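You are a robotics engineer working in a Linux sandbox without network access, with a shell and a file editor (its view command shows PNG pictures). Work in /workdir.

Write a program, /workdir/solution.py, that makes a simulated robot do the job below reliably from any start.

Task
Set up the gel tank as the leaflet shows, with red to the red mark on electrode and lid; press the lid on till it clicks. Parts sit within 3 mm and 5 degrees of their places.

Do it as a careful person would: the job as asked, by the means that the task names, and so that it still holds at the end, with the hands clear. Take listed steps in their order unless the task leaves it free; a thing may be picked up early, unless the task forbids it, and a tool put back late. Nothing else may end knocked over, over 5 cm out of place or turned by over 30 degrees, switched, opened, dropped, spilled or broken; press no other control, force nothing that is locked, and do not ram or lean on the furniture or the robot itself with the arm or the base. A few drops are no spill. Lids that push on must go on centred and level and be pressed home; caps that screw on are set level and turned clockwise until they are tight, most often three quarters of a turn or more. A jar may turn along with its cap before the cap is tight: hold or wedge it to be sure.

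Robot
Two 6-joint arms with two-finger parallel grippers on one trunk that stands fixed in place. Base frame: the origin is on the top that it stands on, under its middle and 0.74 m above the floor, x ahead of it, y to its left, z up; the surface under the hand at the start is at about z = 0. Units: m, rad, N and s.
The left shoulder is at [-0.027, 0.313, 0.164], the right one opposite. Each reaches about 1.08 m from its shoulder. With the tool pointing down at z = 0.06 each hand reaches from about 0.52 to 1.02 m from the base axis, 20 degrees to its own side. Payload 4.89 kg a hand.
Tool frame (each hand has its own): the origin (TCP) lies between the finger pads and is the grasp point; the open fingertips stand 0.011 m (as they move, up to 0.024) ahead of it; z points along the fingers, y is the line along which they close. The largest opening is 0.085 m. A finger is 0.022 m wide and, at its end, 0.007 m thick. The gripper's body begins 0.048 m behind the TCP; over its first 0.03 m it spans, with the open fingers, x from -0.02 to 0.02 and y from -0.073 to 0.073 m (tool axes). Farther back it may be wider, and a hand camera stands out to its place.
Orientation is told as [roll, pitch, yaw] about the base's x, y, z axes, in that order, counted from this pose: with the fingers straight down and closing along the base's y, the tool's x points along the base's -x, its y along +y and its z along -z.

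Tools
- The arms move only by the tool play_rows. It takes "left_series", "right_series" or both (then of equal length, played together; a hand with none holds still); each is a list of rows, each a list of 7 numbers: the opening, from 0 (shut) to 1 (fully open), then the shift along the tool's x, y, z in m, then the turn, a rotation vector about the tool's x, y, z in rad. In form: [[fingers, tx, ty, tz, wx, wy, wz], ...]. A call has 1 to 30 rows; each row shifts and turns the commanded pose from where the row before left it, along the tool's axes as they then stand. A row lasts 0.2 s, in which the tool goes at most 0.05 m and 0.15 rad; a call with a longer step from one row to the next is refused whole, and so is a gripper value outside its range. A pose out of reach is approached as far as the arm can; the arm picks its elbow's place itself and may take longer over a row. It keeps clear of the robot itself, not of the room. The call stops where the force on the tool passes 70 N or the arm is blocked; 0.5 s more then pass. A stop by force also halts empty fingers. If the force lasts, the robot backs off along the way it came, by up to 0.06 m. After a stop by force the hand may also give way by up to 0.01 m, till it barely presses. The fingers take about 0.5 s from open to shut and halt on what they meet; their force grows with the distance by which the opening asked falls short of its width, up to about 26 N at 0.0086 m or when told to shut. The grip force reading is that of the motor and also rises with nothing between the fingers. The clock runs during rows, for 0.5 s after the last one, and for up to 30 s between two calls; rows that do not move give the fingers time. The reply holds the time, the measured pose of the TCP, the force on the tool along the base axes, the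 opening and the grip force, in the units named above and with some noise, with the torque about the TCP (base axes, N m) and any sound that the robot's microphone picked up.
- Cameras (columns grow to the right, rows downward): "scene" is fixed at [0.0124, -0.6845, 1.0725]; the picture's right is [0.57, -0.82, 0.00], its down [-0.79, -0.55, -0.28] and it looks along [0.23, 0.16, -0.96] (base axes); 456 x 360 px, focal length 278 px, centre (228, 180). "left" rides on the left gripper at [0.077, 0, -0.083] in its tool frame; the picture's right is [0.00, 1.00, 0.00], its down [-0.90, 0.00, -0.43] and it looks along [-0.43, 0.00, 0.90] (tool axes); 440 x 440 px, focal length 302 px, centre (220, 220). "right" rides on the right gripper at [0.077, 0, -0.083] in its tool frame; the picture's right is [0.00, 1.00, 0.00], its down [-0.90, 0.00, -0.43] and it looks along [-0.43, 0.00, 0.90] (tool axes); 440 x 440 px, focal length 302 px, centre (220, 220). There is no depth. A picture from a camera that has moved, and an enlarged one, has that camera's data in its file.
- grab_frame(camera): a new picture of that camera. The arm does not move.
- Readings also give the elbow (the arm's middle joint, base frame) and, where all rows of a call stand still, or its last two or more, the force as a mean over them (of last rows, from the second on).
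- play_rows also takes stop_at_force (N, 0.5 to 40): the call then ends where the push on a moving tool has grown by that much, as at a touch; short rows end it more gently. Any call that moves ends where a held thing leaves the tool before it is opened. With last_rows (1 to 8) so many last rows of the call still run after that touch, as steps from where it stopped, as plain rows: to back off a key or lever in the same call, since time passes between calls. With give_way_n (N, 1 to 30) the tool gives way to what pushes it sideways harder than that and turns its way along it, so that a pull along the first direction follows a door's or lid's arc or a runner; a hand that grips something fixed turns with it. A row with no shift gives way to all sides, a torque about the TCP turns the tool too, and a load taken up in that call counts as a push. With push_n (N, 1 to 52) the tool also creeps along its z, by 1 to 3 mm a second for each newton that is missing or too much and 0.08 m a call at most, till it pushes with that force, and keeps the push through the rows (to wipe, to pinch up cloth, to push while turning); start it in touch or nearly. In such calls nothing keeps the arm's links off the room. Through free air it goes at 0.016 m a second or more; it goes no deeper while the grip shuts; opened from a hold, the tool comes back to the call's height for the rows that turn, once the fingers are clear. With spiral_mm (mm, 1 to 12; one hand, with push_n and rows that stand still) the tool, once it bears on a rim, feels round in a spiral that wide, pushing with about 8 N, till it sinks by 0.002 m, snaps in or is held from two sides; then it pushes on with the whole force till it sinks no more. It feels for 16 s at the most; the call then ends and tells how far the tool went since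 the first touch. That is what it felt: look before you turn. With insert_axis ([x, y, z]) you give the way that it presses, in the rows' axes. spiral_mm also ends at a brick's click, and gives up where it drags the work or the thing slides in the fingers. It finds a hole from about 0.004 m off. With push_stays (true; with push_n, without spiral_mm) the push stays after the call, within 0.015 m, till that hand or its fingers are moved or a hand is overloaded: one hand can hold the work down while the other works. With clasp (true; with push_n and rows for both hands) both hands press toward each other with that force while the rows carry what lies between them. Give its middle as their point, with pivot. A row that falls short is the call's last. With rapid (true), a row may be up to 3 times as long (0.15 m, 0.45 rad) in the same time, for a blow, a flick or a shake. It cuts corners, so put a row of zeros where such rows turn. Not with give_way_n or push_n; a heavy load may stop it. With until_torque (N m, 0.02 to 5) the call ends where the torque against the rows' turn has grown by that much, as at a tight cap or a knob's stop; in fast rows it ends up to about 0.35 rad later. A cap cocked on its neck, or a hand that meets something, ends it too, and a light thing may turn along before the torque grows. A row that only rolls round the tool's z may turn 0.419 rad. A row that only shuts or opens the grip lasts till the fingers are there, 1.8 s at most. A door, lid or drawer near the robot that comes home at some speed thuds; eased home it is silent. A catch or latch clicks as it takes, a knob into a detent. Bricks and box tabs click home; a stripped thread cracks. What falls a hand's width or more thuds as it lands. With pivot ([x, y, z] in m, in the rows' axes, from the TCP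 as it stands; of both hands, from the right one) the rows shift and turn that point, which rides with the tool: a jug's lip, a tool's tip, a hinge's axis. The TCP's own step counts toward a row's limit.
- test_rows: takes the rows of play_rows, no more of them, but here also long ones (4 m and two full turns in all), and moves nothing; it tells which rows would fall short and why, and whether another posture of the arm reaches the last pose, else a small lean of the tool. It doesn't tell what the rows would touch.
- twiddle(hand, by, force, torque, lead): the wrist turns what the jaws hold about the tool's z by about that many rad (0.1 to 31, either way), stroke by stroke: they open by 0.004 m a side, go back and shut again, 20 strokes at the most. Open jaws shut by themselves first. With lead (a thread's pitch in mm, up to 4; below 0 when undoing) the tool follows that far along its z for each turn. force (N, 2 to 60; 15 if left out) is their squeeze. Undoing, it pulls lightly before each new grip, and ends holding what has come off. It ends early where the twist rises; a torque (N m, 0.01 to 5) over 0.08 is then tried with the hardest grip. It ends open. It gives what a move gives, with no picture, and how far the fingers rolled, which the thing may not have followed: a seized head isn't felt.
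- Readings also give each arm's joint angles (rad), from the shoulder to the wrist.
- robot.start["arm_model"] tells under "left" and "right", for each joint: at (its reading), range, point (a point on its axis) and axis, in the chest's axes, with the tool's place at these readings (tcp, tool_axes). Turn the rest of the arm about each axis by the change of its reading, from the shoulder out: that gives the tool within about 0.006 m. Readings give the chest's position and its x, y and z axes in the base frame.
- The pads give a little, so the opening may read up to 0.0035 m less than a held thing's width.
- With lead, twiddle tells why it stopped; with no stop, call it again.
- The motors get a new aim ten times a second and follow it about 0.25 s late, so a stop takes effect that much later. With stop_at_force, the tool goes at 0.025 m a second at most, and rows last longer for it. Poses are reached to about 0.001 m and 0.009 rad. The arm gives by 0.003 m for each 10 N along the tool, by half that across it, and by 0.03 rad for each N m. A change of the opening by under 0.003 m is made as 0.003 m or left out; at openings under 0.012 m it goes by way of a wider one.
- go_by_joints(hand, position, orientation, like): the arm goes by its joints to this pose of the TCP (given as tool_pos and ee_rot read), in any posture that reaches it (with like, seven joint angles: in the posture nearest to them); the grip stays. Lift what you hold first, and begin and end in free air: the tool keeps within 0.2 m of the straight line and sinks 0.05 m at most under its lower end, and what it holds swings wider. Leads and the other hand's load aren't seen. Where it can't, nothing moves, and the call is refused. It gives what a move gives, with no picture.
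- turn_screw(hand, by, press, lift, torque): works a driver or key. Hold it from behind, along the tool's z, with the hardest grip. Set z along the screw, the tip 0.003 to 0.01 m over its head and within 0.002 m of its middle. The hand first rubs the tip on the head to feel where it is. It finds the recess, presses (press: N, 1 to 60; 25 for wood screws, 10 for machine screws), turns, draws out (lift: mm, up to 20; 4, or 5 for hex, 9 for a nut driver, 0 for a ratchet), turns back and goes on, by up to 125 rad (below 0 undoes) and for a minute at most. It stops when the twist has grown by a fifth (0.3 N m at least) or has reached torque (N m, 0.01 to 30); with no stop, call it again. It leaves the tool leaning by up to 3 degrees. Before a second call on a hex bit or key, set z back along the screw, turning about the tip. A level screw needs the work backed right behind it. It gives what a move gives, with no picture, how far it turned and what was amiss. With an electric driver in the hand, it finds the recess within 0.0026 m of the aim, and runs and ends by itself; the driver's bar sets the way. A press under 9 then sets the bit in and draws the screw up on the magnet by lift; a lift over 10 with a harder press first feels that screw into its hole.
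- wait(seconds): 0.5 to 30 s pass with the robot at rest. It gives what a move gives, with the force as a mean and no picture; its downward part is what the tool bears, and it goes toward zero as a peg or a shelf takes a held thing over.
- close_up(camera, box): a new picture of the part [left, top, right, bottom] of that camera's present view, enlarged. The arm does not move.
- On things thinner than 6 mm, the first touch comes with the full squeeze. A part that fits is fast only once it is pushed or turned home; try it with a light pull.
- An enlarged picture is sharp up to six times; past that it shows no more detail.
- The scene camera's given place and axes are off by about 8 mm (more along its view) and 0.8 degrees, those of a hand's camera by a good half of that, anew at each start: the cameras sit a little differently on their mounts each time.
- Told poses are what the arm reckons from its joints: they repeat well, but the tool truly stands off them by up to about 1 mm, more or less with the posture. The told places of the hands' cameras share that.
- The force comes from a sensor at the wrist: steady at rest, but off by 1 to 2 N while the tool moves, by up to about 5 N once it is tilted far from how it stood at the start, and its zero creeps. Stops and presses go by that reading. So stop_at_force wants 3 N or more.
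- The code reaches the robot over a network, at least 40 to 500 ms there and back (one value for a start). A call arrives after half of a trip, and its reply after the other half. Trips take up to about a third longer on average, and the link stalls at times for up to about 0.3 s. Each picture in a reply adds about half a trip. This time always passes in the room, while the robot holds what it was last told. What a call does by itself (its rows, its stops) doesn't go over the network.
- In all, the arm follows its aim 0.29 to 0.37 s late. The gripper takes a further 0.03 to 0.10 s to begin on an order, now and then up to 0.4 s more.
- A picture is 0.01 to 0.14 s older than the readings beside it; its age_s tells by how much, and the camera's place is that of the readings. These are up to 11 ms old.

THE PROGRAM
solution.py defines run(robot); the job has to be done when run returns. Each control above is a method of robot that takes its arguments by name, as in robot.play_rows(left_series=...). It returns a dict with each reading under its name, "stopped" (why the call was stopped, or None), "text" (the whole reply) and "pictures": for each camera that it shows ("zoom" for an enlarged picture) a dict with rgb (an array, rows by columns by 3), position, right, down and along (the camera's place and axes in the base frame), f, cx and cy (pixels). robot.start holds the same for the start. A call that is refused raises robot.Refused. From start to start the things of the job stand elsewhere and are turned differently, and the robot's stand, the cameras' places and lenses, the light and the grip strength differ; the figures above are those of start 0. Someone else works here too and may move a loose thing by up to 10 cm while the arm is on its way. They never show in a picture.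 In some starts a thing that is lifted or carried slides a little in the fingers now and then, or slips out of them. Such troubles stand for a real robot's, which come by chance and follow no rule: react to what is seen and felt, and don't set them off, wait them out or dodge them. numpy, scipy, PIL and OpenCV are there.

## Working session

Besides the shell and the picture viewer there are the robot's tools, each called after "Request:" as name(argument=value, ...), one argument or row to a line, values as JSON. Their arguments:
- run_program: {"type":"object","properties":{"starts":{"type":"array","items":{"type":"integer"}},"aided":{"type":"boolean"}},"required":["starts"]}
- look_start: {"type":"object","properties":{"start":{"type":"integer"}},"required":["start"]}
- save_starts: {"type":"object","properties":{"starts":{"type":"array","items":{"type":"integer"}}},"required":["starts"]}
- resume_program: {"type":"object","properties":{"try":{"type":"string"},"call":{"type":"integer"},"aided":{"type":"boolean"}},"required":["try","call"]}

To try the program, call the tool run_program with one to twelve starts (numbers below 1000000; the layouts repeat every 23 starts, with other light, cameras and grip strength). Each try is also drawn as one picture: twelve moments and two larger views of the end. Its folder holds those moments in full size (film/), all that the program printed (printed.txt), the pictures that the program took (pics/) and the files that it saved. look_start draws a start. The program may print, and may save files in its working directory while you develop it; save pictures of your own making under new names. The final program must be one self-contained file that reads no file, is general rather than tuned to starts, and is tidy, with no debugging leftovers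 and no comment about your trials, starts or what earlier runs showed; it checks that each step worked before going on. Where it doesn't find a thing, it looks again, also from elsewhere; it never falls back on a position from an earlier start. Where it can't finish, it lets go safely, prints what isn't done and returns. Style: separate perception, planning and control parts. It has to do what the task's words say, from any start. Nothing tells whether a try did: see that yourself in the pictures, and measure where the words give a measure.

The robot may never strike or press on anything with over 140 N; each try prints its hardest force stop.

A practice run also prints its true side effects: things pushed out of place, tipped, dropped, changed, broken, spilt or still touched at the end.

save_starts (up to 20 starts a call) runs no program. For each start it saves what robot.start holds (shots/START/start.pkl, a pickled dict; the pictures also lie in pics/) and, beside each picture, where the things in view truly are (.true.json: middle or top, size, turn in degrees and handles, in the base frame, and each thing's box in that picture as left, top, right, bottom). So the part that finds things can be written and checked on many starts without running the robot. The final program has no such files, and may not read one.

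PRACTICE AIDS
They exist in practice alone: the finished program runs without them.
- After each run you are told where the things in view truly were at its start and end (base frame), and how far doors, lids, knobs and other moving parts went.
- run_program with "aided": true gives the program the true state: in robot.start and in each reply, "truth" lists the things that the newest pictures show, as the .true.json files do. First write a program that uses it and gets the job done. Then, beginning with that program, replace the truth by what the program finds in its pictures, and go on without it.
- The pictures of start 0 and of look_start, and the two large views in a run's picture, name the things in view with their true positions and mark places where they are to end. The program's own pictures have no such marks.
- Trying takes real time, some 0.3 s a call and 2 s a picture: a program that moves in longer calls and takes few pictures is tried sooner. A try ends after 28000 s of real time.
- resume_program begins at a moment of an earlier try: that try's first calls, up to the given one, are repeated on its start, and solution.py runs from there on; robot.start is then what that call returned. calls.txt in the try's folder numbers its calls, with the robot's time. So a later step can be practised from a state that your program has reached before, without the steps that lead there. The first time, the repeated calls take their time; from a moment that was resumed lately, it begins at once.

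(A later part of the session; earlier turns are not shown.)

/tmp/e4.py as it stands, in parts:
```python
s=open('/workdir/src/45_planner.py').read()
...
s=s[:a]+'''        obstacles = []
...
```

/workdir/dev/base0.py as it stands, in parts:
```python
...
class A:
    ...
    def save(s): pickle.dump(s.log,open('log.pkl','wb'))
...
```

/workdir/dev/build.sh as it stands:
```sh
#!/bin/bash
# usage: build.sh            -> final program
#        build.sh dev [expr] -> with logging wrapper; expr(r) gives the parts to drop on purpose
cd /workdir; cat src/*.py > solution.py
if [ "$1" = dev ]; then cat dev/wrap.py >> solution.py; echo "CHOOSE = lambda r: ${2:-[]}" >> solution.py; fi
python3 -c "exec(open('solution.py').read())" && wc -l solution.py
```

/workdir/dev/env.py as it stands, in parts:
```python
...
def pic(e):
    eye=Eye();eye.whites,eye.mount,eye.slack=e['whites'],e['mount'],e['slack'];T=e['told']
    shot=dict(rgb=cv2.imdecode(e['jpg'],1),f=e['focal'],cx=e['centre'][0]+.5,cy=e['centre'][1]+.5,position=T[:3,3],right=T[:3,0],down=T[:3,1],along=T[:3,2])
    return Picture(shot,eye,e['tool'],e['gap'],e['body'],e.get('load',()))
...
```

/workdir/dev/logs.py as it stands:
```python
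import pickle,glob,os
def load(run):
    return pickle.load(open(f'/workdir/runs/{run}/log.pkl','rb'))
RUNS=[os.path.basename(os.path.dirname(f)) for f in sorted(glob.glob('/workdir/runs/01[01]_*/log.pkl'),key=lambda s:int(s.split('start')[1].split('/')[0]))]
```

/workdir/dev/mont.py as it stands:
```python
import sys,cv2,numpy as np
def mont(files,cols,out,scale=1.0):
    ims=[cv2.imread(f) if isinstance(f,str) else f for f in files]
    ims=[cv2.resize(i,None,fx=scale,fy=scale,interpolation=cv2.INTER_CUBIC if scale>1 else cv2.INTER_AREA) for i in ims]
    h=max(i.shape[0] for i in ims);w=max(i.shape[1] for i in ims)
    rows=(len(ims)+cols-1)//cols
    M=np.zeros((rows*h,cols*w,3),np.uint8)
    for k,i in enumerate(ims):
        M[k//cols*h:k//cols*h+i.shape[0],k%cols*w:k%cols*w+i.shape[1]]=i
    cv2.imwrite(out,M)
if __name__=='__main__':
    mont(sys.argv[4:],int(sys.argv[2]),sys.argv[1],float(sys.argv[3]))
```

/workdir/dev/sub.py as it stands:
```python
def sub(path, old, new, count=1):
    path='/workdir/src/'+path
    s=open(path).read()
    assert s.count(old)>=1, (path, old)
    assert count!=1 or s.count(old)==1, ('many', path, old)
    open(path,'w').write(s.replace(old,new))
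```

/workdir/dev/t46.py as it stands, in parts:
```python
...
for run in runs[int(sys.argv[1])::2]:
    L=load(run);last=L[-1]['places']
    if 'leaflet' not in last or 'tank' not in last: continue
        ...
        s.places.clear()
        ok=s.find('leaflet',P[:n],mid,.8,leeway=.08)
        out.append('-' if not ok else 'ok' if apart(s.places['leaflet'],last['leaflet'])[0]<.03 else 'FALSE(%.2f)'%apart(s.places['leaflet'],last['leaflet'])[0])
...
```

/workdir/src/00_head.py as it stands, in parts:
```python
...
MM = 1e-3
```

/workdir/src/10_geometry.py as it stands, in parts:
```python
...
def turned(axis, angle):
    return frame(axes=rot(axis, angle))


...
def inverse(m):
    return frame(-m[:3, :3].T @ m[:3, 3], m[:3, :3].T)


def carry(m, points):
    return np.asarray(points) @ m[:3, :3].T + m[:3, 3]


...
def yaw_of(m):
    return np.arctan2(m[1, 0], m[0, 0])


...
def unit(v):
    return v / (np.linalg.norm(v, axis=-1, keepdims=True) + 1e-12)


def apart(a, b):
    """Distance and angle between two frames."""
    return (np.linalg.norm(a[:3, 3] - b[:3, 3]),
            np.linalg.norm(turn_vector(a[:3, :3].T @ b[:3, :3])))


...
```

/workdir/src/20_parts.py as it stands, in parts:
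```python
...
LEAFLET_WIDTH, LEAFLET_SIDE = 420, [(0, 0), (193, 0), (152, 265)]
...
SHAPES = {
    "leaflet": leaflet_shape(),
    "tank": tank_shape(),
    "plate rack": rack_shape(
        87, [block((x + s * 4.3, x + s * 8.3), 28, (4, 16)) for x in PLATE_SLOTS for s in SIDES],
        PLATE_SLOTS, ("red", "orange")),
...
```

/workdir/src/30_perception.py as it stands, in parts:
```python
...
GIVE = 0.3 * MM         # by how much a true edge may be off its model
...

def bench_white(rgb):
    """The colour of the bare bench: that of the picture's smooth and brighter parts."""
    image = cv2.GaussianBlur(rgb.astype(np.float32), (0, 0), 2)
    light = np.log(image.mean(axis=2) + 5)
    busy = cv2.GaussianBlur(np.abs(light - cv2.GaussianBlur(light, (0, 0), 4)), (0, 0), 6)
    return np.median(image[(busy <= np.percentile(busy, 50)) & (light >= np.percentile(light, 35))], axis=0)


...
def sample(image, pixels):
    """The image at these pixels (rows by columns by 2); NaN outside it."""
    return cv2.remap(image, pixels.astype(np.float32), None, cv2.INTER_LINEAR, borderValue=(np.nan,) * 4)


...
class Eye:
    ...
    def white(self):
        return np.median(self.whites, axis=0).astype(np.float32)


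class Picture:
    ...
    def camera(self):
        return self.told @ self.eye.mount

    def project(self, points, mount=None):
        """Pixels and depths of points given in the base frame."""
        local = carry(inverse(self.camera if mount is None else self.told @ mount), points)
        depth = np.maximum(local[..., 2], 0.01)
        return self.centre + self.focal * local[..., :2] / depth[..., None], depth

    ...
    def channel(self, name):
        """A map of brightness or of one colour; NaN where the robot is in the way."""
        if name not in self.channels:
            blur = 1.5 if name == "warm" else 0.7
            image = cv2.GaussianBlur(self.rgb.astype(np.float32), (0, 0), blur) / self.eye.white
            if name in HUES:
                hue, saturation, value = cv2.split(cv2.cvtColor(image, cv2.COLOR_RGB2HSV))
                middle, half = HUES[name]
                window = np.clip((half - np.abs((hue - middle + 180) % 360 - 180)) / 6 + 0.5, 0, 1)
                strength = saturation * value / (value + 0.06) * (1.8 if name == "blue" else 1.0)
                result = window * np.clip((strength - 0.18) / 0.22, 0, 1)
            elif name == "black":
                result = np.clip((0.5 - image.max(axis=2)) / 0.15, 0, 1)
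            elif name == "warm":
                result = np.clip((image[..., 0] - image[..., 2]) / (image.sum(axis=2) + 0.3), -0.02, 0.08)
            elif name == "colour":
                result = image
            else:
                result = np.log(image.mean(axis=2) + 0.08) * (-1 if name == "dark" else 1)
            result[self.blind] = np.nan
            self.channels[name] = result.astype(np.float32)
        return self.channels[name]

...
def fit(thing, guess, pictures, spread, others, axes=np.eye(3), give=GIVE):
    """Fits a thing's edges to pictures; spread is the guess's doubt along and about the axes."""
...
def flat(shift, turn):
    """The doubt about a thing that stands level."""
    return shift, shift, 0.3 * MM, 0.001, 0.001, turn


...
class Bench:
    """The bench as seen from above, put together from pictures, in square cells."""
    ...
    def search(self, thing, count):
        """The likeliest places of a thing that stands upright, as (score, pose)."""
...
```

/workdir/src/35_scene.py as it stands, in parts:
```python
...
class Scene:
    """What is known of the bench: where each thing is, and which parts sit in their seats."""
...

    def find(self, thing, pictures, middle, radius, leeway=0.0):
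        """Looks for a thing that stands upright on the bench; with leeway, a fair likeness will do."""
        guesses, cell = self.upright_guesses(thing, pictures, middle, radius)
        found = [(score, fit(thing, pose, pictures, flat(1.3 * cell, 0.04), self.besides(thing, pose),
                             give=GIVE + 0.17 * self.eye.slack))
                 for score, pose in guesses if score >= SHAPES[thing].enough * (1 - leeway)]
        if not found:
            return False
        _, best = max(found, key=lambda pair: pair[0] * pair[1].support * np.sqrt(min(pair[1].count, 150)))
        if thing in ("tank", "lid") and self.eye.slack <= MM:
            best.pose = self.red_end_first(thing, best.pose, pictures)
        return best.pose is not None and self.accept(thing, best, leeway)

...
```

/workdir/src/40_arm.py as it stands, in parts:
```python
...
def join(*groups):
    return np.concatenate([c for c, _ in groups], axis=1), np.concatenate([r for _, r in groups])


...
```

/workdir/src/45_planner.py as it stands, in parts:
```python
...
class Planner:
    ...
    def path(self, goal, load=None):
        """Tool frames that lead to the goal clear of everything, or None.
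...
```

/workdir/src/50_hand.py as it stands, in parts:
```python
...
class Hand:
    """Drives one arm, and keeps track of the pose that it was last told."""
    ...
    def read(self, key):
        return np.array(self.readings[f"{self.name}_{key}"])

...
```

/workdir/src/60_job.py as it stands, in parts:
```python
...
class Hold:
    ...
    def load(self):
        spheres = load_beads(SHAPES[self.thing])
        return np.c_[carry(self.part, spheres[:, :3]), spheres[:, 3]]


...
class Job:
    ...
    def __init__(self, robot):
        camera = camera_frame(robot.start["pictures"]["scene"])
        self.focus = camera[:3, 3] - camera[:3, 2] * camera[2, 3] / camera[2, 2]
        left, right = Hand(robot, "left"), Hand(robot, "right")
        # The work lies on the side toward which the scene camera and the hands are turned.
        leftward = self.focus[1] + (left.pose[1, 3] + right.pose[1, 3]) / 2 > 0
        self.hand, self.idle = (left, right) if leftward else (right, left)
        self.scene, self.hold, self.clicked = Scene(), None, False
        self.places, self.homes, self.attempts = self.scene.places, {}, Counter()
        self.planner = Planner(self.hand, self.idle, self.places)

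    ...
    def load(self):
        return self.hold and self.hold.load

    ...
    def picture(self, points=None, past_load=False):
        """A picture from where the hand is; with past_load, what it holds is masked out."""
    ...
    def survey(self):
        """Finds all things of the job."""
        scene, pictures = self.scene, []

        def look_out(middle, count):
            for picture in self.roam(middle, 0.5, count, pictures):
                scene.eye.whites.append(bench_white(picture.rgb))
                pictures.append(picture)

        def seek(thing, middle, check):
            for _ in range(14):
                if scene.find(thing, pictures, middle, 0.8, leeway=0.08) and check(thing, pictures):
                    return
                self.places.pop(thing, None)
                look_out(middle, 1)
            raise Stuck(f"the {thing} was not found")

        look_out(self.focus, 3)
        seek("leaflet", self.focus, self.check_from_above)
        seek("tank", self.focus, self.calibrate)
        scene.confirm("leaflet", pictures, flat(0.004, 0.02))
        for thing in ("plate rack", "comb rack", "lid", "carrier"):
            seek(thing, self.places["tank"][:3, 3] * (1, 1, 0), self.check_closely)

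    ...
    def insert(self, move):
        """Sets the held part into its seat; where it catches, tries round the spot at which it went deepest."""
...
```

View /workdir/dev/m.png

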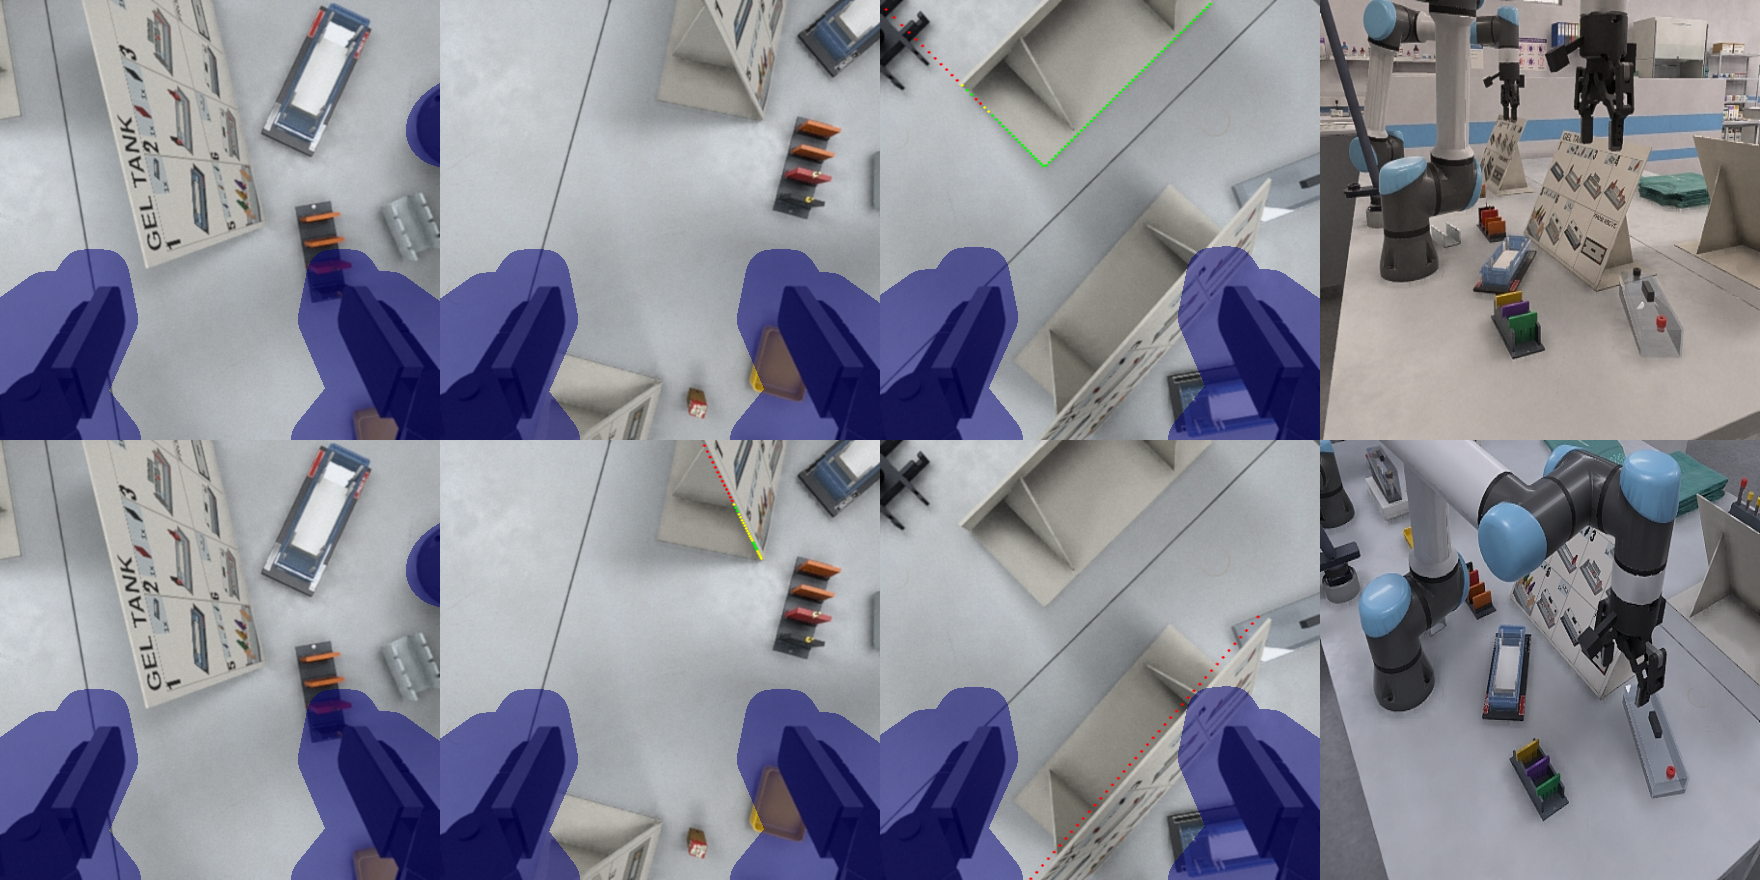

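```bash
cd /workdir && export OMP_NUM_THREADS=1 OPENBLAS_NUM_THREADS=1 && cat > dev/t49.py <<'E'
UPTO=60;exec(open('/workdir/dev/env.py').read())
import warnings;warnings.simplefilter('ignore')
runs=sorted((f.split('/')[-2] for f in glob.glob('/workdir/runs/02[0-2]_start*/log.pkl')+glob.glob('/workdir/runs/01[3-9]_start*/log.pkl')),key=lambda r:(int(r.split('start')[1])%23,r))
for run in runs[int(sys.argv[1])::2]:
    L=load(run)
    if not L: continue
    cal=[e for e in L if e.get('slack',1)<=.002 and 'tank' in e['places'] and 'leaflet' in e['places']]
    if not cal: continue
    last=cal[0]['places']
    E=[e for e in L if e['tag'].startswith('roam')][:14]
    if len(E)<3: continue
    P=[pic(e) for e in E];s=Scene();s.eye=pic([e for e in E if e['slack']>.002][-1]).eye
    for p in P: p.eye=s.eye
    T,F=last['tank'],last['leaflet'];out=[]
    for n in sorted({3,len(P)}):
      for sc,pose in Bench(P[:n],T[:3,3],1.0,.008,{}).search('leaflet',10):
        if sc<11: continue
        f=fit('leaflet',pose,P[:n],flat(.0104,.04),{},give=GIVE+.0017);d=apart(f.pose,F)
        if f.support>.27 and f.count>=15 and (d[0]>.25 or d[0]<.03):
            out.append('%s n%d %.0f %.2f/%d'%('T' if d[0]<.03 else 'X(%.2f,%.2f,%.0f) d%.2f'%(*f.pose[:2,3],np.degrees(yaw_of(f.pose)),apart(f.pose,T)[0]),n,sc,f.support,f.count))
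    out=[o for o in out if o[0]=='X']+[o for o in out if o[0]=='T'][:1]
    print(int(run.split('start')[1])%23,run,'tank in leaflet',carry(inverse(F),T[:3,3])[:2],' | '.join(out),flush=True)
E
(python3 dev/t49.py 0 > dev/o0.txt 2>&1 &) ; python3 dev/t49.py 1 > dev/o1.txt 2>&1; sleep 20; sort -n dev/o0.txt dev/o1.txt | cut -c1-260
```

```text
0 013_start0 tank in leaflet [ 0.14 -0.29] X(0.64,-0.74,-9) d0.50 n3 11 0.32/70 | X(0.78,-0.78,-90) d0.64 n14 16 0.86/146 | T n3 18 0.63/121
0 014_start0 tank in leaflet [ 0.14 -0.29] X(0.64,-0.73,-9) d0.50 n3 11 0.32/70 | T n3 18 0.64/121
0 018_start115 tank in leaflet [ 0.14 -0.29] T n3 19 0.66/116
0 021_start138 tank in leaflet [ 0.14 -0.28] X(0.68,-0.62,92) d0.52 n5 12 0.36/76 | T n3 18 0.66/146
1 014_start1 tank in leaflet [ 0.06 -0.25] T n3 18 0.77/192
1 016_start1 tank in leaflet [ 0.06 -0.25] T n3 18 0.77/192
1 018_start116 tank in leaflet [ 0.06 -0.25] T n3 15 0.70/151
1 020_start139 tank in leaflet [ 0.06 -0.25] T n3 17 0.81/147
1 021_start116 tank in leaflet [ 0.06 -0.25] X(0.18,0.13,-130) d0.48 n5 11 0.30/129 | X(0.44,0.73,133) d0.48 n5 11 0.36/163 | T n3 15 0.70/151
1 021_start139 tank in leaflet [ 0.06 -0.25] T n3 17 0.83/147
1 021_start162 tank in leaflet [ 0.06 -0.25] T n3 15 0.96/113
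1 022_start162 tank in leaflet [ 0.06 -0.25] X(0.19,0.65,-141) d0.57 n7 12 0.44/59 | T n3 12 0.93/104
2 014_start2 tank in leaflet [ 0.14 -0.23] X(0.83,-0.77,-90) d0.63 n3 12 0.83/77 | T n3 19 0.45/163
2 018_start117 tank in leaflet [ 0.14 -0.23] X(0.70,-0.23,-175) d0.58 n3 12 0.50/34 | X(0.83,-0.77,-89) d0.63 n11 13 0.46/117 | T n3 19 0.48/198
2 020_start140 tank in leaflet [ 0.14 -0.23] T n3 19 0.65/123
2 022_start163 tank in leaflet [ 0.14 -0.23] X(0.83,-0.79,-90) d0.63 n3 14 0.87/71 | X(0.83,-0.79,-90) d0.63 n14 14 0.81/130 | T n3 19 0.82/84
3 013_start3 tank in leaflet [-0.06 -0.29] T n3 17 0.71/175
3 016_start3 tank in leaflet [-0.06 -0.28] T n3 18 0.68/147
3 018_start118 tank in leaflet [-0.05 -0.28] T n3 18 0.59/107
3 022_start141 tank in leaflet [-0.06 -0.28] T n3 17 0.76/166
4 014_start4 tank in leaflet [-0.2  -0.28] X(0.22,0.52,-34) d0.47 n3 12 0.65/89 | T n3 18 0.83/139
4 018_start119 tank in leaflet [-0.2  -0.28] X(0.23,0.52,-35) d0.47 n3 12 0.59/124 | T n3 13 0.79/115
4 022_start142 tank in leaflet [-0.2  -0.28] X(0.22,0.52,-34) d0.47 n3 13 0.56/122 | T n3 13 0.75/114
5 014_start5 tank in leaflet [-0.04 -0.32] X(0.31,0.76,-130) d0.63 n3 12 0.78/43 | X(0.31,0.76,-130) d0.63 n4 12 0.78/43 | T n3 18 0.76/150
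5 018_start120 tank in leaflet [-0.05 -0.32] X(0.31,0.77,-130) d0.63 n3 12 0.72/40 | T n3 17 0.76/167
5 020_start143 tank in leaflet [-0.04 -0.32] X(0.46,1.06,45) d0.77 n10 12 0.82/53 | T n3 18 0.89/114
5 022_start166 tank in leaflet [-0.04 -0.32] X(0.32,0.77,-130) d0.62 n3 13 0.85/42 | T n3 18 0.84/202
6 015_start6 tank in leaflet [ 0.03 -0.19] X(0.77,-0.50,96) d0.49 n5 12 0.75/48 | T n3 15 0.54/132
6 021_start144 tank in leaflet [ 0.04 -0.19] T n3 16 0.67/120
6 022_start121 tank in leaflet [ 0.04 -0.19] X(0.83,-0.79,-90) d0.62 n3 14 0.91/71 | X(0.83,-0.79,-90) d0.62 n6 14 0.80/96 | T n3 19 0.69/115
7 014_start7 tank in leaflet [ 0.06 -0.22] X(0.83,-0.78,-90) d0.58 n6 15 0.74/107 | T n3 15 0.51/186
7 016_start7 tank in leaflet [ 0.06 -0.22] X(0.83,-0.77,-90) d0.58 n8 15 0.67/193 | T n3 15 0.54/183
7 022_start122 tank in leaflet [ 0.07 -0.22] T n3 16 0.85/87
8 014_start8 tank in leaflet [-0.05 -0.29] T n3 18 0.89/119
8 017_start100 tank in leaflet [-0.05 -0.29] T n3 18 0.91/142
8 022_start123 tank in leaflet [-0.05 -0.29] X(0.18,0.11,-130) d0.47 n5 12 0.30/105 | T n3 14 0.88/85
9 014_start9 tank in leaflet [-0.06 -0.21] T n3 13 0.72/148
9 017_start101 tank in leaflet [-0.06 -0.22] T n3 14 0.70/87
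9 020_start147 tank in leaflet [-0.06 -0.21] T n3 15 0.71/141
10 014_start10 tank in leaflet [ 0.12 -0.19] X(0.79,-0.52,89) d0.50 n3 13 0.58/51 | T n3 18 0.58/189
10 016_start10 tank in leaflet [ 0.11 -0.19] X(0.79,-0.52,89) d0.50 n3 12 0.58/52 | T n3 19 0.55/189
10 017_start102 tank in leaflet [ 0.12 -0.19] X(0.83,-0.78,-91) d0.56 n3 15 0.78/89 | X(0.83,-0.78,-91) d0.56 n9 15 0.78/89 | T n3 19 0.52/172
11 014_start11 tank in leaflet [ 0.09 -0.3 ] X(0.78,-0.82,-90) d0.69 n14 12 0.65/171 | T n3 17 0.73/91
11 015_start11 tank in leaflet [ 0.1  -0.29] T n3 17 0.70/95
11 016_start11 tank in leaflet [ 0.1  -0.29] T n3 17 0.69/94
11 017_start103 tank in leaflet [ 0.1  -0.29] T n3 18 0.59/165
11 018_start126 tank in leaflet [ 0.11 -0.29] T n3 19 0.60/91
11 020_start149 tank in leaflet [ 0.09 -0.29] T n3 18 0.63/76
11 022_start172 tank in leaflet [ 0.09 -0.29] T n3 18 0.54/100
12 014_start12 tank in leaflet [-0.09 -0.27] T n3 12 0.92/76
12 016_start12 tank in leaflet [-0.09 -0.27] T n3 12 0.91/76
12 017_start104 tank in leaflet [-0.09 -0.27] T n3 14 0.91/97
13 015_start13 tank in leaflet [-0.02 -0.24] T n3 13 0.72/130
13 016_start13 tank in leaflet [-0.02 -0.24] T n3 12 0.73/128
13 017_start105 tank in leaflet [-0.02 -0.24] T n3 11 0.72/63
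13 018_start128 tank in leaflet [-0.01 -0.24] T n3 17 0.44/75
13 020_start151 tank in leaflet [-0.02 -0.24] X(0.72,-0.44,159) d0.48 n3 11 0.28/90 | T n3 18 0.53/117
13 021_start151 tank in leaflet [-0.02 -0.24] T n3 18 0.48/118
14 015_start14 tank in leaflet [-0.08 -0.22] T n3 13 0.95/86
14 016_start14 tank in leaflet [-0.09 -0.22] X(0.52,-0.21,45) d0.50 n3 12 0.99/31 | X(0.70,-0.04,44) d0.38 n8 15 0.69/49 | X(0.53,-0.21,45) d0.49 n8 11 0.83/40 | T n3 13 0.94/87
14 017_start106 tank in leaflet [-0.08 -0.22] T n3 14 0.81/140
15 015_start15 tank in leaflet [ 0.02 -0.15] T n3 19 0.38/119
15 017_start107 tank in leaflet [ 0.02 -0.14] T n3 20 0.61/165
15 021_start153 tank in leaflet [ 0.02 -0.15] X(0.82,-0.78,-90) d0.58 n3 15 0.72/118 | X(0.82,-0.78,-90) d0.58 n6 15 0.72/118 | T n3 16 0.53/114
15 022_start130 tank in leaflet [ 0.01 -0.15] X(0.83,-0.79,-90) d0.58 n3 14 0.83/71 | X(0.83,-0.79,-90) d0.58 n8 14 0.81/84 | T n3 16 0.53/147
16 015_start16 tank in leaflet [-0.08 -0.35] T n3 12 0.78/106
16 017_start108 tank in leaflet [-0.06 -0.35] T n5 14 0.64/183
16 021_start108 tank in leaflet [-0.08 -0.35] T n3 12 0.67/104
16 022_start131 tank in leaflet [-0.07 -0.35] T n3 12 0.65/118
17 015_start17 tank in leaflet [-0.08 -0.25] T n3 18 0.92/116
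17 016_start17 tank in leaflet [-0.07 -0.26] T n3 18 0.92/116
17 017_start109 tank in leaflet [-0.07 -0.26] T n3 13 0.83/92
18 015_start18 tank in leaflet [ 0.08 -0.38] X(0.19,0.59,-32) d0.67 n3 12 0.30/94 | T n3 19 0.86/126
18 017_start110 tank in leaflet [ 0.08 -0.38] T n3 17 0.75/124
19 015_start19 tank in leaflet [-0.1  -0.33] T n3 13 0.81/125
19 016_start19 tank in leaflet [-0.1  -0.33] T n3 13 0.81/125
19 017_start111 tank in leaflet [-0.1  -0.33] T n3 15 0.88/111
19 018_start134 tank in leaflet [-0.1  -0.33] T n3 17 0.78/153
20 015_start20 tank in leaflet [-0.33 -0.26] X(0.46,1.07,45) d0.84 n14 13 0.73/144 | T n3 16 0.70/117
20 016_start20 tank in leaflet [-0.32 -0.25] T n3 17 0.70/117
20 018_start112 tank in leaflet [-0.33 -0.26] T n3 17 0.63/117
20 020_start135 tank in leaflet [-0.33 -0.26] T n3 17 0.65/118
21 015_start21 tank in leaflet [-0.12 -0.24] T n3 17 0.71/147
21 016_start21 tank in leaflet [-0.12 -0.24] T n3 17 0.73/125
21 018_start113 tank in leaflet [-0.12 -0.24] T n3 17 0.59/162
22 015_start22 tank in leaflet [-0.04 -0.17] X(0.37,0.75,-133) d0.46 n5 12 0.44/28 | T n3 15 0.77/119
22 018_start114 tank in leaflet [-0.04 -0.17] T n3 12 0.66/88
22 020_start137 tank in leaflet [-0.03 -0.17] T n3 16 0.56/174
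22 021_start114 tank in leaflet [-0.03 -0.17] T n3 12 0.67/88
22 021_start137 tank in leaflet [-0.04 -0.17] T n3 16 0.52/172
22 022_start160 tank in leaflet [-0.03 -0.17] X(0.32,0.77,-134) d0.50 n6 12 0.77/70 | T n6 20 0.78/177
```

```bash
cd /workdir && export OMP_NUM_THREADS=1 OPENBLAS_NUM_THREADS=1 && cat > dev/t50.py <<'E'
UPTO=60;exec(open('/workdir/dev/env.py').read())
import warnings;warnings.simplefilter('ignore')
FACE=np.array([(u,t*152,t*265) for u in np.linspace(-180,180,13) for t in np.linspace(.12,.85,8)])*MM
NORMAL=unit(np.array([0,-265.,152]))
def busy(p):
    light=np.log(cv2.GaussianBlur(p.rgb.astype(np.float32),(0,0),1.0).mean(axis=2)/p.eye.white.mean()+.08)
    r=cv2.GaussianBlur(np.abs(light-cv2.GaussianBlur(light,(0,0),4)),(0,0),6);r[p.blind]=np.nan
    return r
def printed(pose,P):
    spots=carry(pose,FACE);v=[]
    for p in P:
        px,d=p.project(spots);fac=unit(p.camera[:3,3]-spots)@(pose[:3,:3]@NORMAL)
        x=sample(p.B,px[None])[0];v.append(x[(fac>.15)&np.isfinite(x)&(d>.03)])
    v=np.concatenate(v)
    return (len(v),*(np.percentile(v,[25,50]) if len(v) else (0,0)))
runs=sorted((f.split('/')[-2] for f in glob.glob('/workdir/runs/02[0-2]_start*/log.pkl')+glob.glob('/workdir/runs/01[3-9]_start*/log.pkl')),key=lambda r:(int(r.split('start')[1])%23,r))
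rows=[]
for run in runs[int(sys.argv[1])::2]:
    L=load(run)
    if not L: continue
    cal=[e for e in L if e.get('slack',1)<=.002 and 'tank' in e['places'] and 'leaflet' in e['places']]
    if not cal: continue
    last=cal[0]['places']
    E=[e for e in L if e['tag'].startswith('roam')][:14]
    if len(E)<3: continue
    P=[pic(e) for e in E];s=Scene();s.eye=pic([e for e in E if e['slack']>.002][-1]).eye
    for p in P: p.eye=s.eye;p.B=busy(p)
    T,F=last['tank'],last['leaflet']
    for n in sorted({2,3,len(P)}):
      for sc,pose in Bench(P[:n],T[:3,3],1.0,.008,{}).search('leaflet',8):
        if sc<10: continue
        f=fit('leaflet',pose,P[:n],flat(.0104,.04),{},give=GIVE+.0017);d=apart(f.pose,F)
        if f.support>.25 and f.count>=15:
            rows.append((run,n,len(P),d[0],d[1],sc,f.support,f.count,*printed(f.pose,P[:n]),*f.pose[:2,3],np.degrees(yaw_of(f.pose))))
pickle.dump(rows,open(f'/workdir/dev/r{sys.argv[1]}.pkl','wb'))
E
(python3 dev/t50.py 0 > dev/o0.txt 2>&1 &) ; python3 dev/t50.py 1 > dev/o1.txt 2>&1; sleep 25; cat dev/o0.txt dev/o1.txt; python3 - <<'E'
import pickle,numpy as np
R=pickle.load(open('/workdir/dev/r0.pkl','rb'))+pickle.load(open('/workdir/dev/r1.pkl','rb'))
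np.set_printoptions(precision=3,suppress=True,linewidth=200)
T=np.array([r[1:] for r in R if r[3]<.03 and r[4]<.2]);X=[r for r in R if r[3]>.12 or r[4]>.4];M=[r for r in R if .03<=r[3]<=.12 and r[4]<=.4]
print(len(T),len(X),len(M))
print('true n,p25,p50');print(np.percentile(T[:,7:10],[0,1,5,25,50,100],axis=0))
print('false');print(np.percentile(np.array([r[8:11] for r in X]),[0,25,50,75,90,95,100],axis=0))
for r in sorted(X,key=lambda r:-r[9])[:25]: print(r[0],np.array(r[1:]))
E
```

```text
259 320 106
true n,p25,p50
[[ 25.      0.031   0.059]
 [ 31.58    0.032   0.061]
 [ 53.      0.035   0.063]
 [ 88.      0.041   0.067]
 [135.      0.045   0.076]
 [679.      0.066   0.105]]
false
[[  0.      0.      0.   ]
 [ 28.      0.006   0.017]
 [ 76.      0.024   0.052]
 [134.25    0.034   0.065]
 [198.1     0.046   0.082]
 [245.7     0.056   0.088]
 [519.      0.114   0.134]]
022_start141 [   3.       7.       0.096    3.068   10.059    0.443   51.      15.       0.114    0.12     0.385    0.566 -125.718]
022_start142 [   5.       5.       0.2      3.116   10.14     0.316   89.       7.       0.108    0.126    0.332    0.705 -124.398]
018_start113 [   5.       5.       0.241    2.759   11.532    0.299  102.       7.       0.079    0.102    0.265    0.697 -156.217]
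017_start100 [   3.      14.       0.102    3.132   10.81     0.365   49.      25.       0.072    0.102    0.37     0.641 -135.632]
020_start139 [  2.     14.      0.167   2.332  11.723   0.308  28.     16.      0.061   0.067   0.268   0.378 -93.025]
014_start0 [ 2.     4.     0.155  3.054 12.908  0.464 39.    98.     0.061  0.094  0.595 -0.494 86.278]
014_start0 [ 3.     4.     0.155  3.054 12.908  0.464 39.    98.     0.061  0.094  0.595 -0.494 86.278]
017_start103 [ 3.     5.     0.201  3.116 12.985  0.402 82.    70.     0.06   0.092  0.6   -0.556 87.997]
020_start139 [  3.     14.      0.168   2.331  11.379   0.265  45.     15.      0.059   0.063   0.267   0.378 -92.942]
013_start0 [ 2.    14.     0.155  3.057 12.879  0.483 39.    98.     0.059  0.093  0.595 -0.493 86.622]
013_start0 [ 3.    14.     0.155  3.057 12.879  0.483 39.    98.     0.059  0.093  0.595 -0.493 86.622]
021_start139 [  3.      5.      0.181   2.37   10.585   0.25   52.      8.      0.059   0.084   0.283   0.553 -95.176]
021_start139 [  3.      5.      0.168   2.33   11.377   0.258  45.     16.      0.058   0.064   0.267   0.378 -92.901]
021_start139 [  2.      5.      0.168   2.329  11.769   0.297  28.     16.      0.058   0.064   0.267   0.378 -92.854]
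017_start103 [ 2.     5.     0.201  3.123 13.911  0.428 65.    71.     0.058  0.094  0.6   -0.553 88.431]
018_start116 [   9.       9.       0.198    2.81    10.426    0.36   106.     140.       0.056    0.081    0.321    0.61  -158.415]
018_start126 [ 2.     7.     0.132  2.785 10.316  0.409 58.    73.     0.056  0.085  0.531 -0.561 69.695]
018_start126 [ 3.     7.     0.132  2.785 10.316  0.409 58.    73.     0.056  0.085  0.531 -0.561 69.695]
018_start116 [   3.       9.       0.11     2.934   10.191    0.272   61.      29.       0.055    0.085    0.364    0.534 -127.491]
022_start122 [  6.      6.      0.167   3.118  10.334   0.392 117.    260.      0.055   0.083   0.657  -0.456  97.778]
022_start172 [  6.      6.      0.206   3.136  12.189   0.411 166.    173.      0.054   0.097   0.607  -0.551  89.442]
021_start116 [   3.       5.       0.111    2.932   10.282    0.268   61.      30.       0.054    0.083    0.364    0.534 -127.287]
020_start139 [  14.      14.       0.206    2.738   10.184    0.273  157.     174.       0.05     0.086    0.323    0.619 -162.534]
017_start103 [  5.      5.      0.202   3.131  10.293   0.429 161.    199.      0.05    0.088   0.601  -0.557  88.864]
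018_start126 [ 2.     7.     0.18   3.032 14.485  0.691 63.    49.     0.049  0.087  0.58  -0.546 83.864]
```

```bash
cd /workdir && python3 - <<'E'
import pickle,numpy as np
R=pickle.load(open('/workdir/dev/r0.pkl','rb'))+pickle.load(open('/workdir/dev/r1.pkl','rb'))
np.set_printoptions(precision=3,suppress=True,linewidth=200)
X=[r for r in R if r[3]>.27]
print(len(X));print(np.percentile(np.array([r[8:11] for r in X]),[0,25,50,75,90,95,100],axis=0))
for r in sorted(X,key=lambda r:-r[10])[:14]: print(r[0],np.array(r[1:]))
print()
# near false ones that beat the true one
from collections import defaultdict
G=defaultdict(list)
for r in R:
    if r[5]>=11.04 and r[6]>.27: G[r[:2]].append(r)
m=lambda r:r[5]*r[6]*min(r[7],150)**.5
for k,v in G.items():
    b=max(v,key=m)
    if b[3]>.03: print(k,'all' if b[1]==b[2] else '',np.array(b[3:]),'true:',[round(m(r)) for r in v if r[3]<.03],round(m(b)))
E
```

```text
115
[[  0.      0.      0.   ]
 [ 14.      0.004   0.007]
 [ 52.      0.01    0.038]
 [ 75.5     0.028   0.064]
 [114.4     0.035   0.077]
 [160.7     0.041   0.084]
 [366.      0.048   0.134]]
021_start139 [   5.       5.       0.396    2.947   11.019    0.262  142.      75.       0.021    0.134    0.186    0.122 -128.221]
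022_start163 [ 14.     14.      0.347   3.093  10.078   0.258 146.     43.      0.034   0.118   0.757  -0.245  83.837]
021_start116 [   5.       5.       0.399    2.98    11.314    0.301  129.      73.       0.015    0.104    0.178    0.126 -130.038]
015_start16 [   5.       5.       0.432    2.88    10.308    0.265  159.      64.       0.016    0.101    0.193    0.117 -127.39 ]
014_start5 [  2.      4.      0.318   1.568  10.353   0.342  30.     28.      0.033   0.087   0.264   0.586 -39.839]
015_start18 [  5.      5.      0.3     1.218  11.511   0.256 221.    177.      0.048   0.085   0.217   0.571 -30.596]
015_start18 [  3.      5.      0.326   1.247  11.609   0.295  94.     78.      0.041   0.084   0.189   0.592 -32.244]
014_start0 [   2.       4.       0.306    1.579   10.246    0.542   50.      14.       0.026    0.079    0.666   -0.288 -179.189]
014_start0 [   3.       4.       0.306    1.579   10.246    0.542   50.      14.       0.026    0.079    0.666   -0.288 -179.189]
014_start0 [   4.       4.       0.306    1.579   10.246    0.542   50.      14.       0.026    0.079    0.666   -0.288 -179.189]
013_start0 [   2.      14.       0.306    1.581   10.188    0.544   50.      14.       0.025    0.078    0.666   -0.288 -179.111]
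013_start0 [   3.      14.       0.306    1.581   10.188    0.544   50.      14.       0.025    0.078    0.666   -0.288 -179.111]
022_start166 [  7.      7.      0.328   1.309  10.308   0.311 239.    236.      0.031   0.075   0.261   0.534 -25.29 ]
014_start4 [  2.      4.      0.279   1.598  11.588   0.647  89.     52.      0.032   0.074   0.222   0.519 -34.323]

('013_start0', 14) all [  0.447   0.028  15.94    0.858 146.    105.      0.004   0.008   0.782  -0.782 -90.145] true: [134] 165
('016_start7', 8) all [  0.44    0.125  14.535   0.673 193.     84.      0.004   0.008   0.829  -0.774 -90.019] true: [104] 120
('015_start15', 2)  [  0.04    0.027  19.427   0.642  80.    176.      0.05    0.073   0.485  -0.502 -87.564] true: [] 112
('015_start15', 3)  [  0.196   3.14   15.1     0.487 168.    180.      0.013   0.044   0.64   -0.494  93.933] true: [78] 90
('021_start153', 3)  [  0.464   0.086  14.867   0.716 118.     52.      0.006   0.009   0.823  -0.782 -90.364] true: [94] 116
('014_start7', 6) all [  0.441   0.115  14.636   0.736 107.     52.      0.005   0.008   0.829  -0.782 -89.983] true: [103] 111
('014_start11', 14) all [  0.459   0.004  11.863   0.652 171.     65.      0.003   0.008   0.784  -0.825 -89.772] true: [92] 95
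('017_start108', 3)  [  0.036   0.01   12.197   0.678 105.     58.      0.036   0.061   0.379   0.532  37.281] true: [] 85
```

```bash
cd /workdir && python3 - <<'E'
from PIL import Image
fs=[2016,2049,2030,2011,2043,2051]
m=Image.new('RGB',(3*640,2*505))
for i,f in enumerate(fs):
    m.paste(Image.open(f'shots/{f}/pics/000_scene.png').resize((640,505),Image.LANCZOS),((i%3)*640,(i//3)*505))
m.save('dev/m.png')
E
```

```text
(no output)
```

View /workdir/dev/m.png

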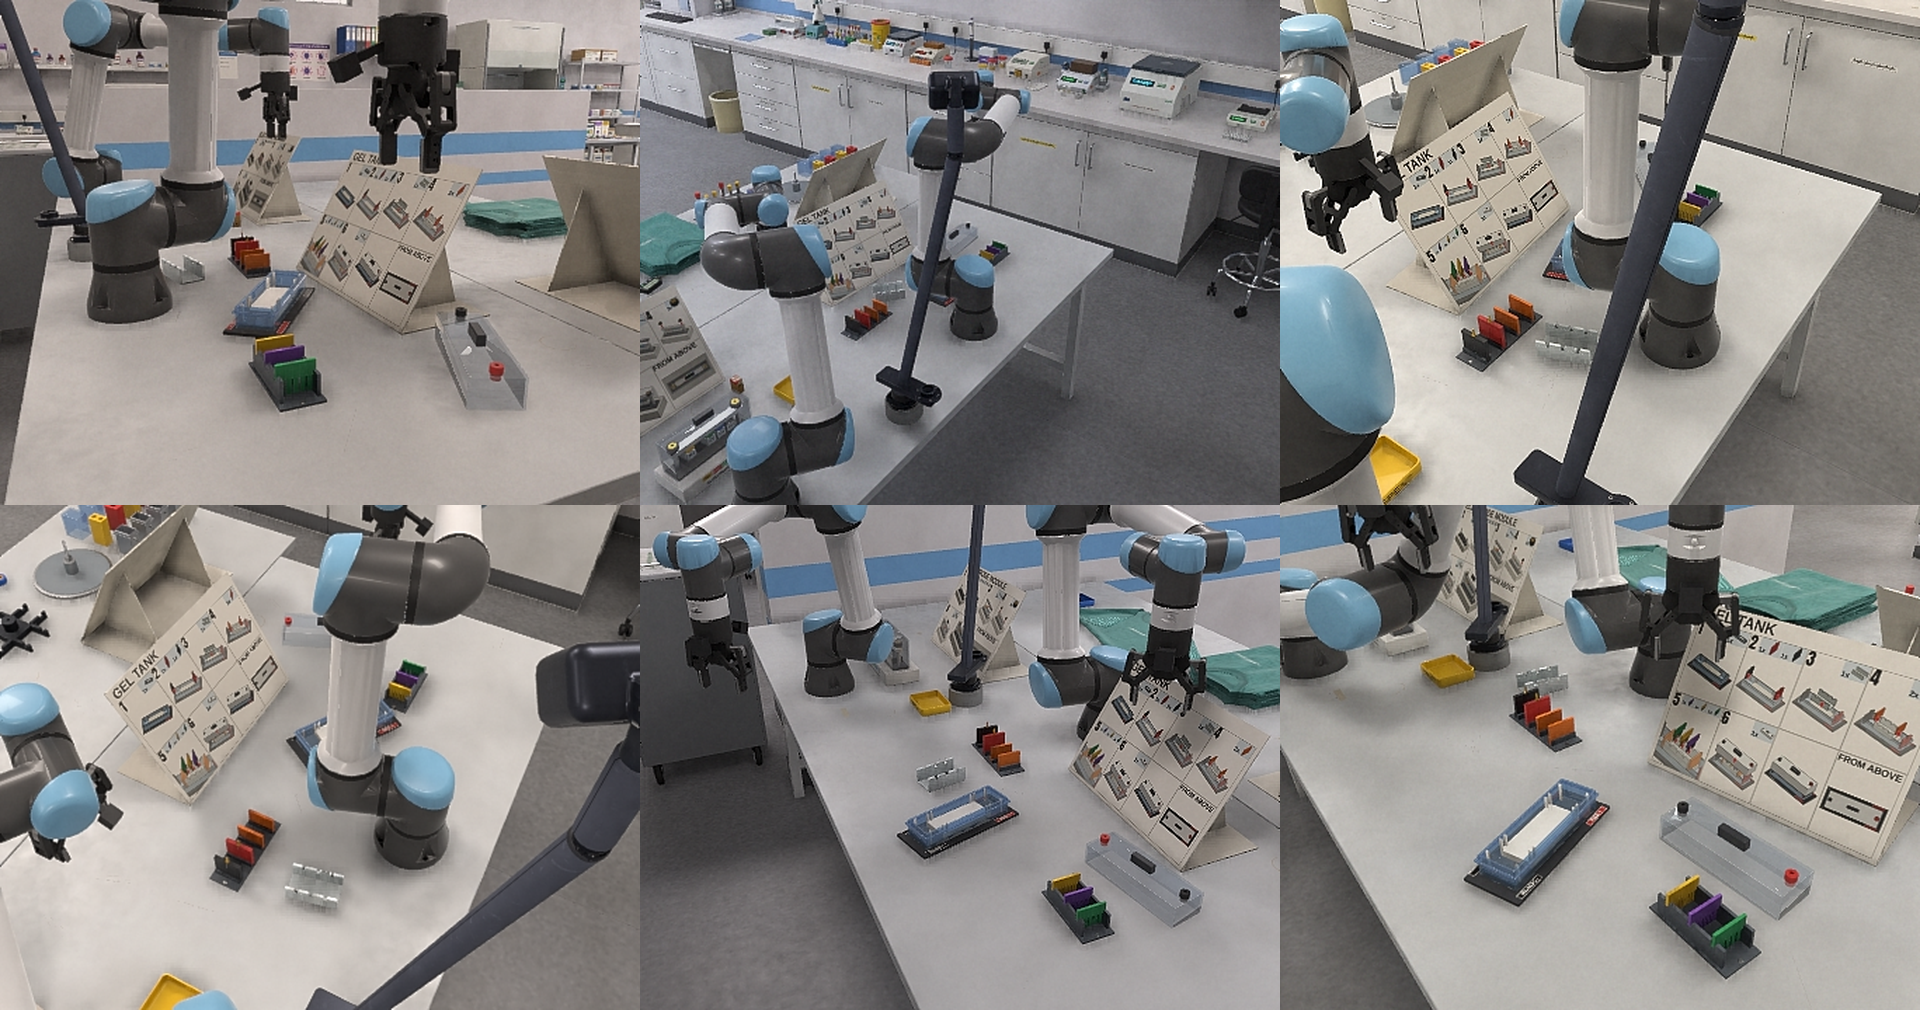

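```bash
cd /workdir && export OMP_NUM_THREADS=1 OPENBLAS_NUM_THREADS=1 && cat > dev/e.py <<'E'
import sys;sys.path.insert(0,'/workdir/dev')
from sub import sub
sub('30_perception.py','''def bench_white(rgb):''','''def busyness(light):
    """How much the brightness varies round each pixel."""
    return cv2.GaussianBlur(np.abs(light - cv2.GaussianBlur(light, (0, 0), 4)), (0, 0), 6)


def bench_white(rgb):''')
sub('30_perception.py','''    busy = cv2.GaussianBlur(np.abs(light - cv2.GaussianBlur(light, (0, 0), 4)), (0, 0), 6)
''','''    busy = busyness(light)
''')
sub('30_perception.py','''        """A map of brightness or of one colour; NaN where the robot is in the way."""
        if name not in self.channels:
            blur = 1.5 if name == "warm" else 0.7
''','''        """A map of brightness, of detail or of one colour; NaN where the robot is in the way."""
        if name not in self.channels:
            blur = {"warm": 1.5, "busy": 1.0}.get(name, 0.7)
''')
sub('30_perception.py','''            elif name == "colour":
''','''            elif name == "busy":
                result = busyness(np.log(image.mean(axis=2) + 0.08))
            elif name == "colour":
''')
sub('35_scene.py','''    def find(self, thing, pictures, middle, radius, leeway=0.0):''','''    def is_leaflet(self, pose, pictures):
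        """Whether a stand shows print on its face, and is near the tank if that has been found."""
        up = np.r_[0, LEAFLET_SIDE[2]] * MM
        spots = carry(pose, np.array([np.r_[x * LEAFLET_WIDTH * MM, 0, 0] + t * up
                                      for x in np.linspace(-0.43, 0.43, 13) for t in np.linspace(0.12, 0.85, 8)]))
        front = pose[:3, :3] @ unit(np.cross((1, 0, 0), up))
        detail = np.concatenate([
            sample(picture.channel("busy"), picture.project(spots)[0][None])[0]
            [unit(picture.camera[:3, 3] - spots) @ front > 0.15] for picture in pictures])
        printed = (detail > 0.02).sum() > max(0.75 * np.isfinite(detail).sum(), 12)
        return printed and apart(pose, self.places.get("tank", pose))[0] < 0.58

    def find(self, thing, pictures, middle, radius, leeway=0.0):''')
sub('35_scene.py','''                 for score, pose in guesses if score >= SHAPES[thing].enough * (1 - leeway)]
''','''                 for score, pose in guesses if score >= SHAPES[thing].enough * (1 - leeway)]
        if thing == "leaflet":
            found = [(score, sighting) for score, sighting in found if self.is_leaflet(sighting.pose, pictures)]
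''')
sub('60_job.py','''        self.focus = camera[:3, 3] - camera[:3, 2] * camera[2, 3] / camera[2, 2]
        left, right = Hand(robot, "left"), Hand(robot, "right")
        # The work lies on the side toward which the scene camera and the hands are turned.
        leftward = self.focus[1] + (left.pose[1, 3] + right.pose[1, 3]) / 2 > 0
        self.hand, self.idle = (left, right) if leftward else (right, left)
''','''        x, y, _ = camera[:3, 3] - camera[:3, 2] * camera[2, 3] / camera[2, 2]
        left, right = Hand(robot, "left"), Hand(robot, "right")
        # The search begins on the side toward which the scene camera and the hands are turned.
        leftward = y + (left.pose[1, 3] + right.pose[1, 3]) / 2 > 0
        self.hand, self.idle = (left, right) if leftward else (right, left)
        self.focus = np.array([x, (y + self.hand.arm.shoulder[1]) / 2, 0.0])
''')
sub('60_job.py','''        def seek(thing, middle, check):
            for _ in range(14):
                if scene.find(thing, pictures, middle, 0.8, leeway=0.08) and check(thing, pictures):
                    return
''','''        def seek(thing, middle, check=None):
            for _ in range(14):
                if scene.find(thing, pictures, middle, 0.7, leeway=0.08) and (not check or check(thing, pictures)):
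                    return self.places[thing][:3, 3] * (1, 1, 0)
''')
sub('60_job.py','''        seek("tank", self.focus, self.calibrate)
''','''        tank = seek("tank", self.focus)
        if not scene.is_leaflet(self.places["leaflet"], pictures):
            seek("leaflet", tank, self.check_from_above)
        tank = seek("tank", tank, self.calibrate)
''')
sub('60_job.py','''seek(thing, self.places["tank"][:3, 3] * (1, 1, 0), self.check_closely)''','''seek(thing, tank, self.check_closely)''')
E
python3 dev/e.py && sed -i 's/mid,.8,leeway/mid,.7,leeway/g' dev/t46.py && sed -i "s#^runs=.*#runs=sorted(f.split('/')[-2] for f in glob.glob('/workdir/runs/02[0-2]_start*/log.pkl')+glob.glob('/workdir/runs/01[3-9]_start*/log.pkl'))#; s#L=load(run);last=L\[-1\]\['places'\]#L=load(run);last=([e['places'] for e in L if e.get('slack',1)<=.002 and 'tank' in e['places']]+[{}])[0]#" dev/t46.py && (python3 dev/t46.py 0 > dev/o0.txt 2>&1 &) ; python3 dev/t46.py 1 > dev/o1.txt 2>&1; sleep 15; cat dev/o0.txt dev/o1.txt | wc -l;  cat dev/o0.txt dev/o1.txt | grep -v "ok ok tank ok"; cat dev/o0.txt dev/o1.txt | grep FALSE
```

```text
91
017_start108 5 ok ok FALSE(0.03) ok tank ok 3s
022_start160 6 - FALSE(0.08) FALSE(0.08) ok tank ok 3s
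017_start108 5 ok ok FALSE(0.03) ok tank ok 3s
015_start6 5 FALSE(0.27) ok ok ok tank ok 3s
022_start160 6 - FALSE(0.08) FALSE(0.08) ok tank ok 3s
```

```bash
cd /workdir && export OMP_NUM_THREADS=1 OPENBLAS_NUM_THREADS=1 && cat > dev/e.py <<'E'
import sys;sys.path.insert(0,'/workdir/dev')
from sub import sub
sub('35_scene.py','''        front = pose[:3, :3] @ unit(np.cross((1, 0, 0), up))
        detail = np.concatenate([
            sample(picture.channel("busy"), picture.project(spots)[0][None])[0]
            [unit(picture.camera[:3, 3] - spots) @ front > 0.15] for picture in pictures])
        printed = (detail > 0.02).sum() > max(0.75 * np.isfinite(detail).sum(), 12)
        return printed and apart(pose, self.places.get("tank", pose))[0] < 0.58
''','''        front, seen, printed = pose[:3, :3] @ unit(np.cross((1, 0, 0), up)), 0, 0
        for picture in pictures:
            facing = unit(picture.camera[:3, 3] - spots) @ front > 0.15
            detail = sample(picture.channel("busy"), picture.project(spots)[0][None])[0, facing]
            seen, printed = seen + np.isfinite(detail).sum(), printed + (detail > 0.02).sum()
        return printed > max(0.75 * seen, 12) and apart(pose, self.places.get("tank", pose))[0] < 0.58
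''')
E
python3 dev/e.py && dev/build.sh dev && sed -n '/def survey/,/def calibrate/p' src/60_job.py
```

```text
2376 solution.py
    def survey(self):
        """Finds all things of the job."""
        scene, pictures = self.scene, []

        def look_out(middle, count):
            for picture in self.roam(middle, 0.5, count, pictures):
                scene.eye.whites.append(bench_white(picture.rgb))
                pictures.append(picture)

        def seek(thing, middle, check=None):
            for _ in range(14):
                if scene.find(thing, pictures, middle, 0.7, leeway=0.08) and (not check or check(thing, pictures)):
                    return self.places[thing][:3, 3] * (1, 1, 0)
                self.places.pop(thing, None)
                look_out(middle, 1)
            raise Stuck(f"the {thing} was not found")

        look_out(self.focus, 3)
        seek("leaflet", self.focus, self.check_from_above)
        tank = seek("tank", self.focus)
        if not scene.is_leaflet(self.places["leaflet"], pictures):
            seek("leaflet", tank, self.check_from_above)
        tank = seek("tank", tank, self.calibrate)
        scene.confirm("leaflet", pictures, flat(0.004, 0.02))
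        for thing in ("plate rack", "comb rack", "lid", "carrier"):
            seek(thing, tank, self.check_closely)

    def check_from_above(self, thing, pictures):
        """Makes sure of a large thing with more pictures from high up."""
        middle = self.places.pop(thing)[:3, 3]
        pictures.extend(self.roam(middle, 0.22, 2))
        return self.scene.find(thing, pictures, middle, 0.35)

    def calibrate(self, thing, pictures):
```

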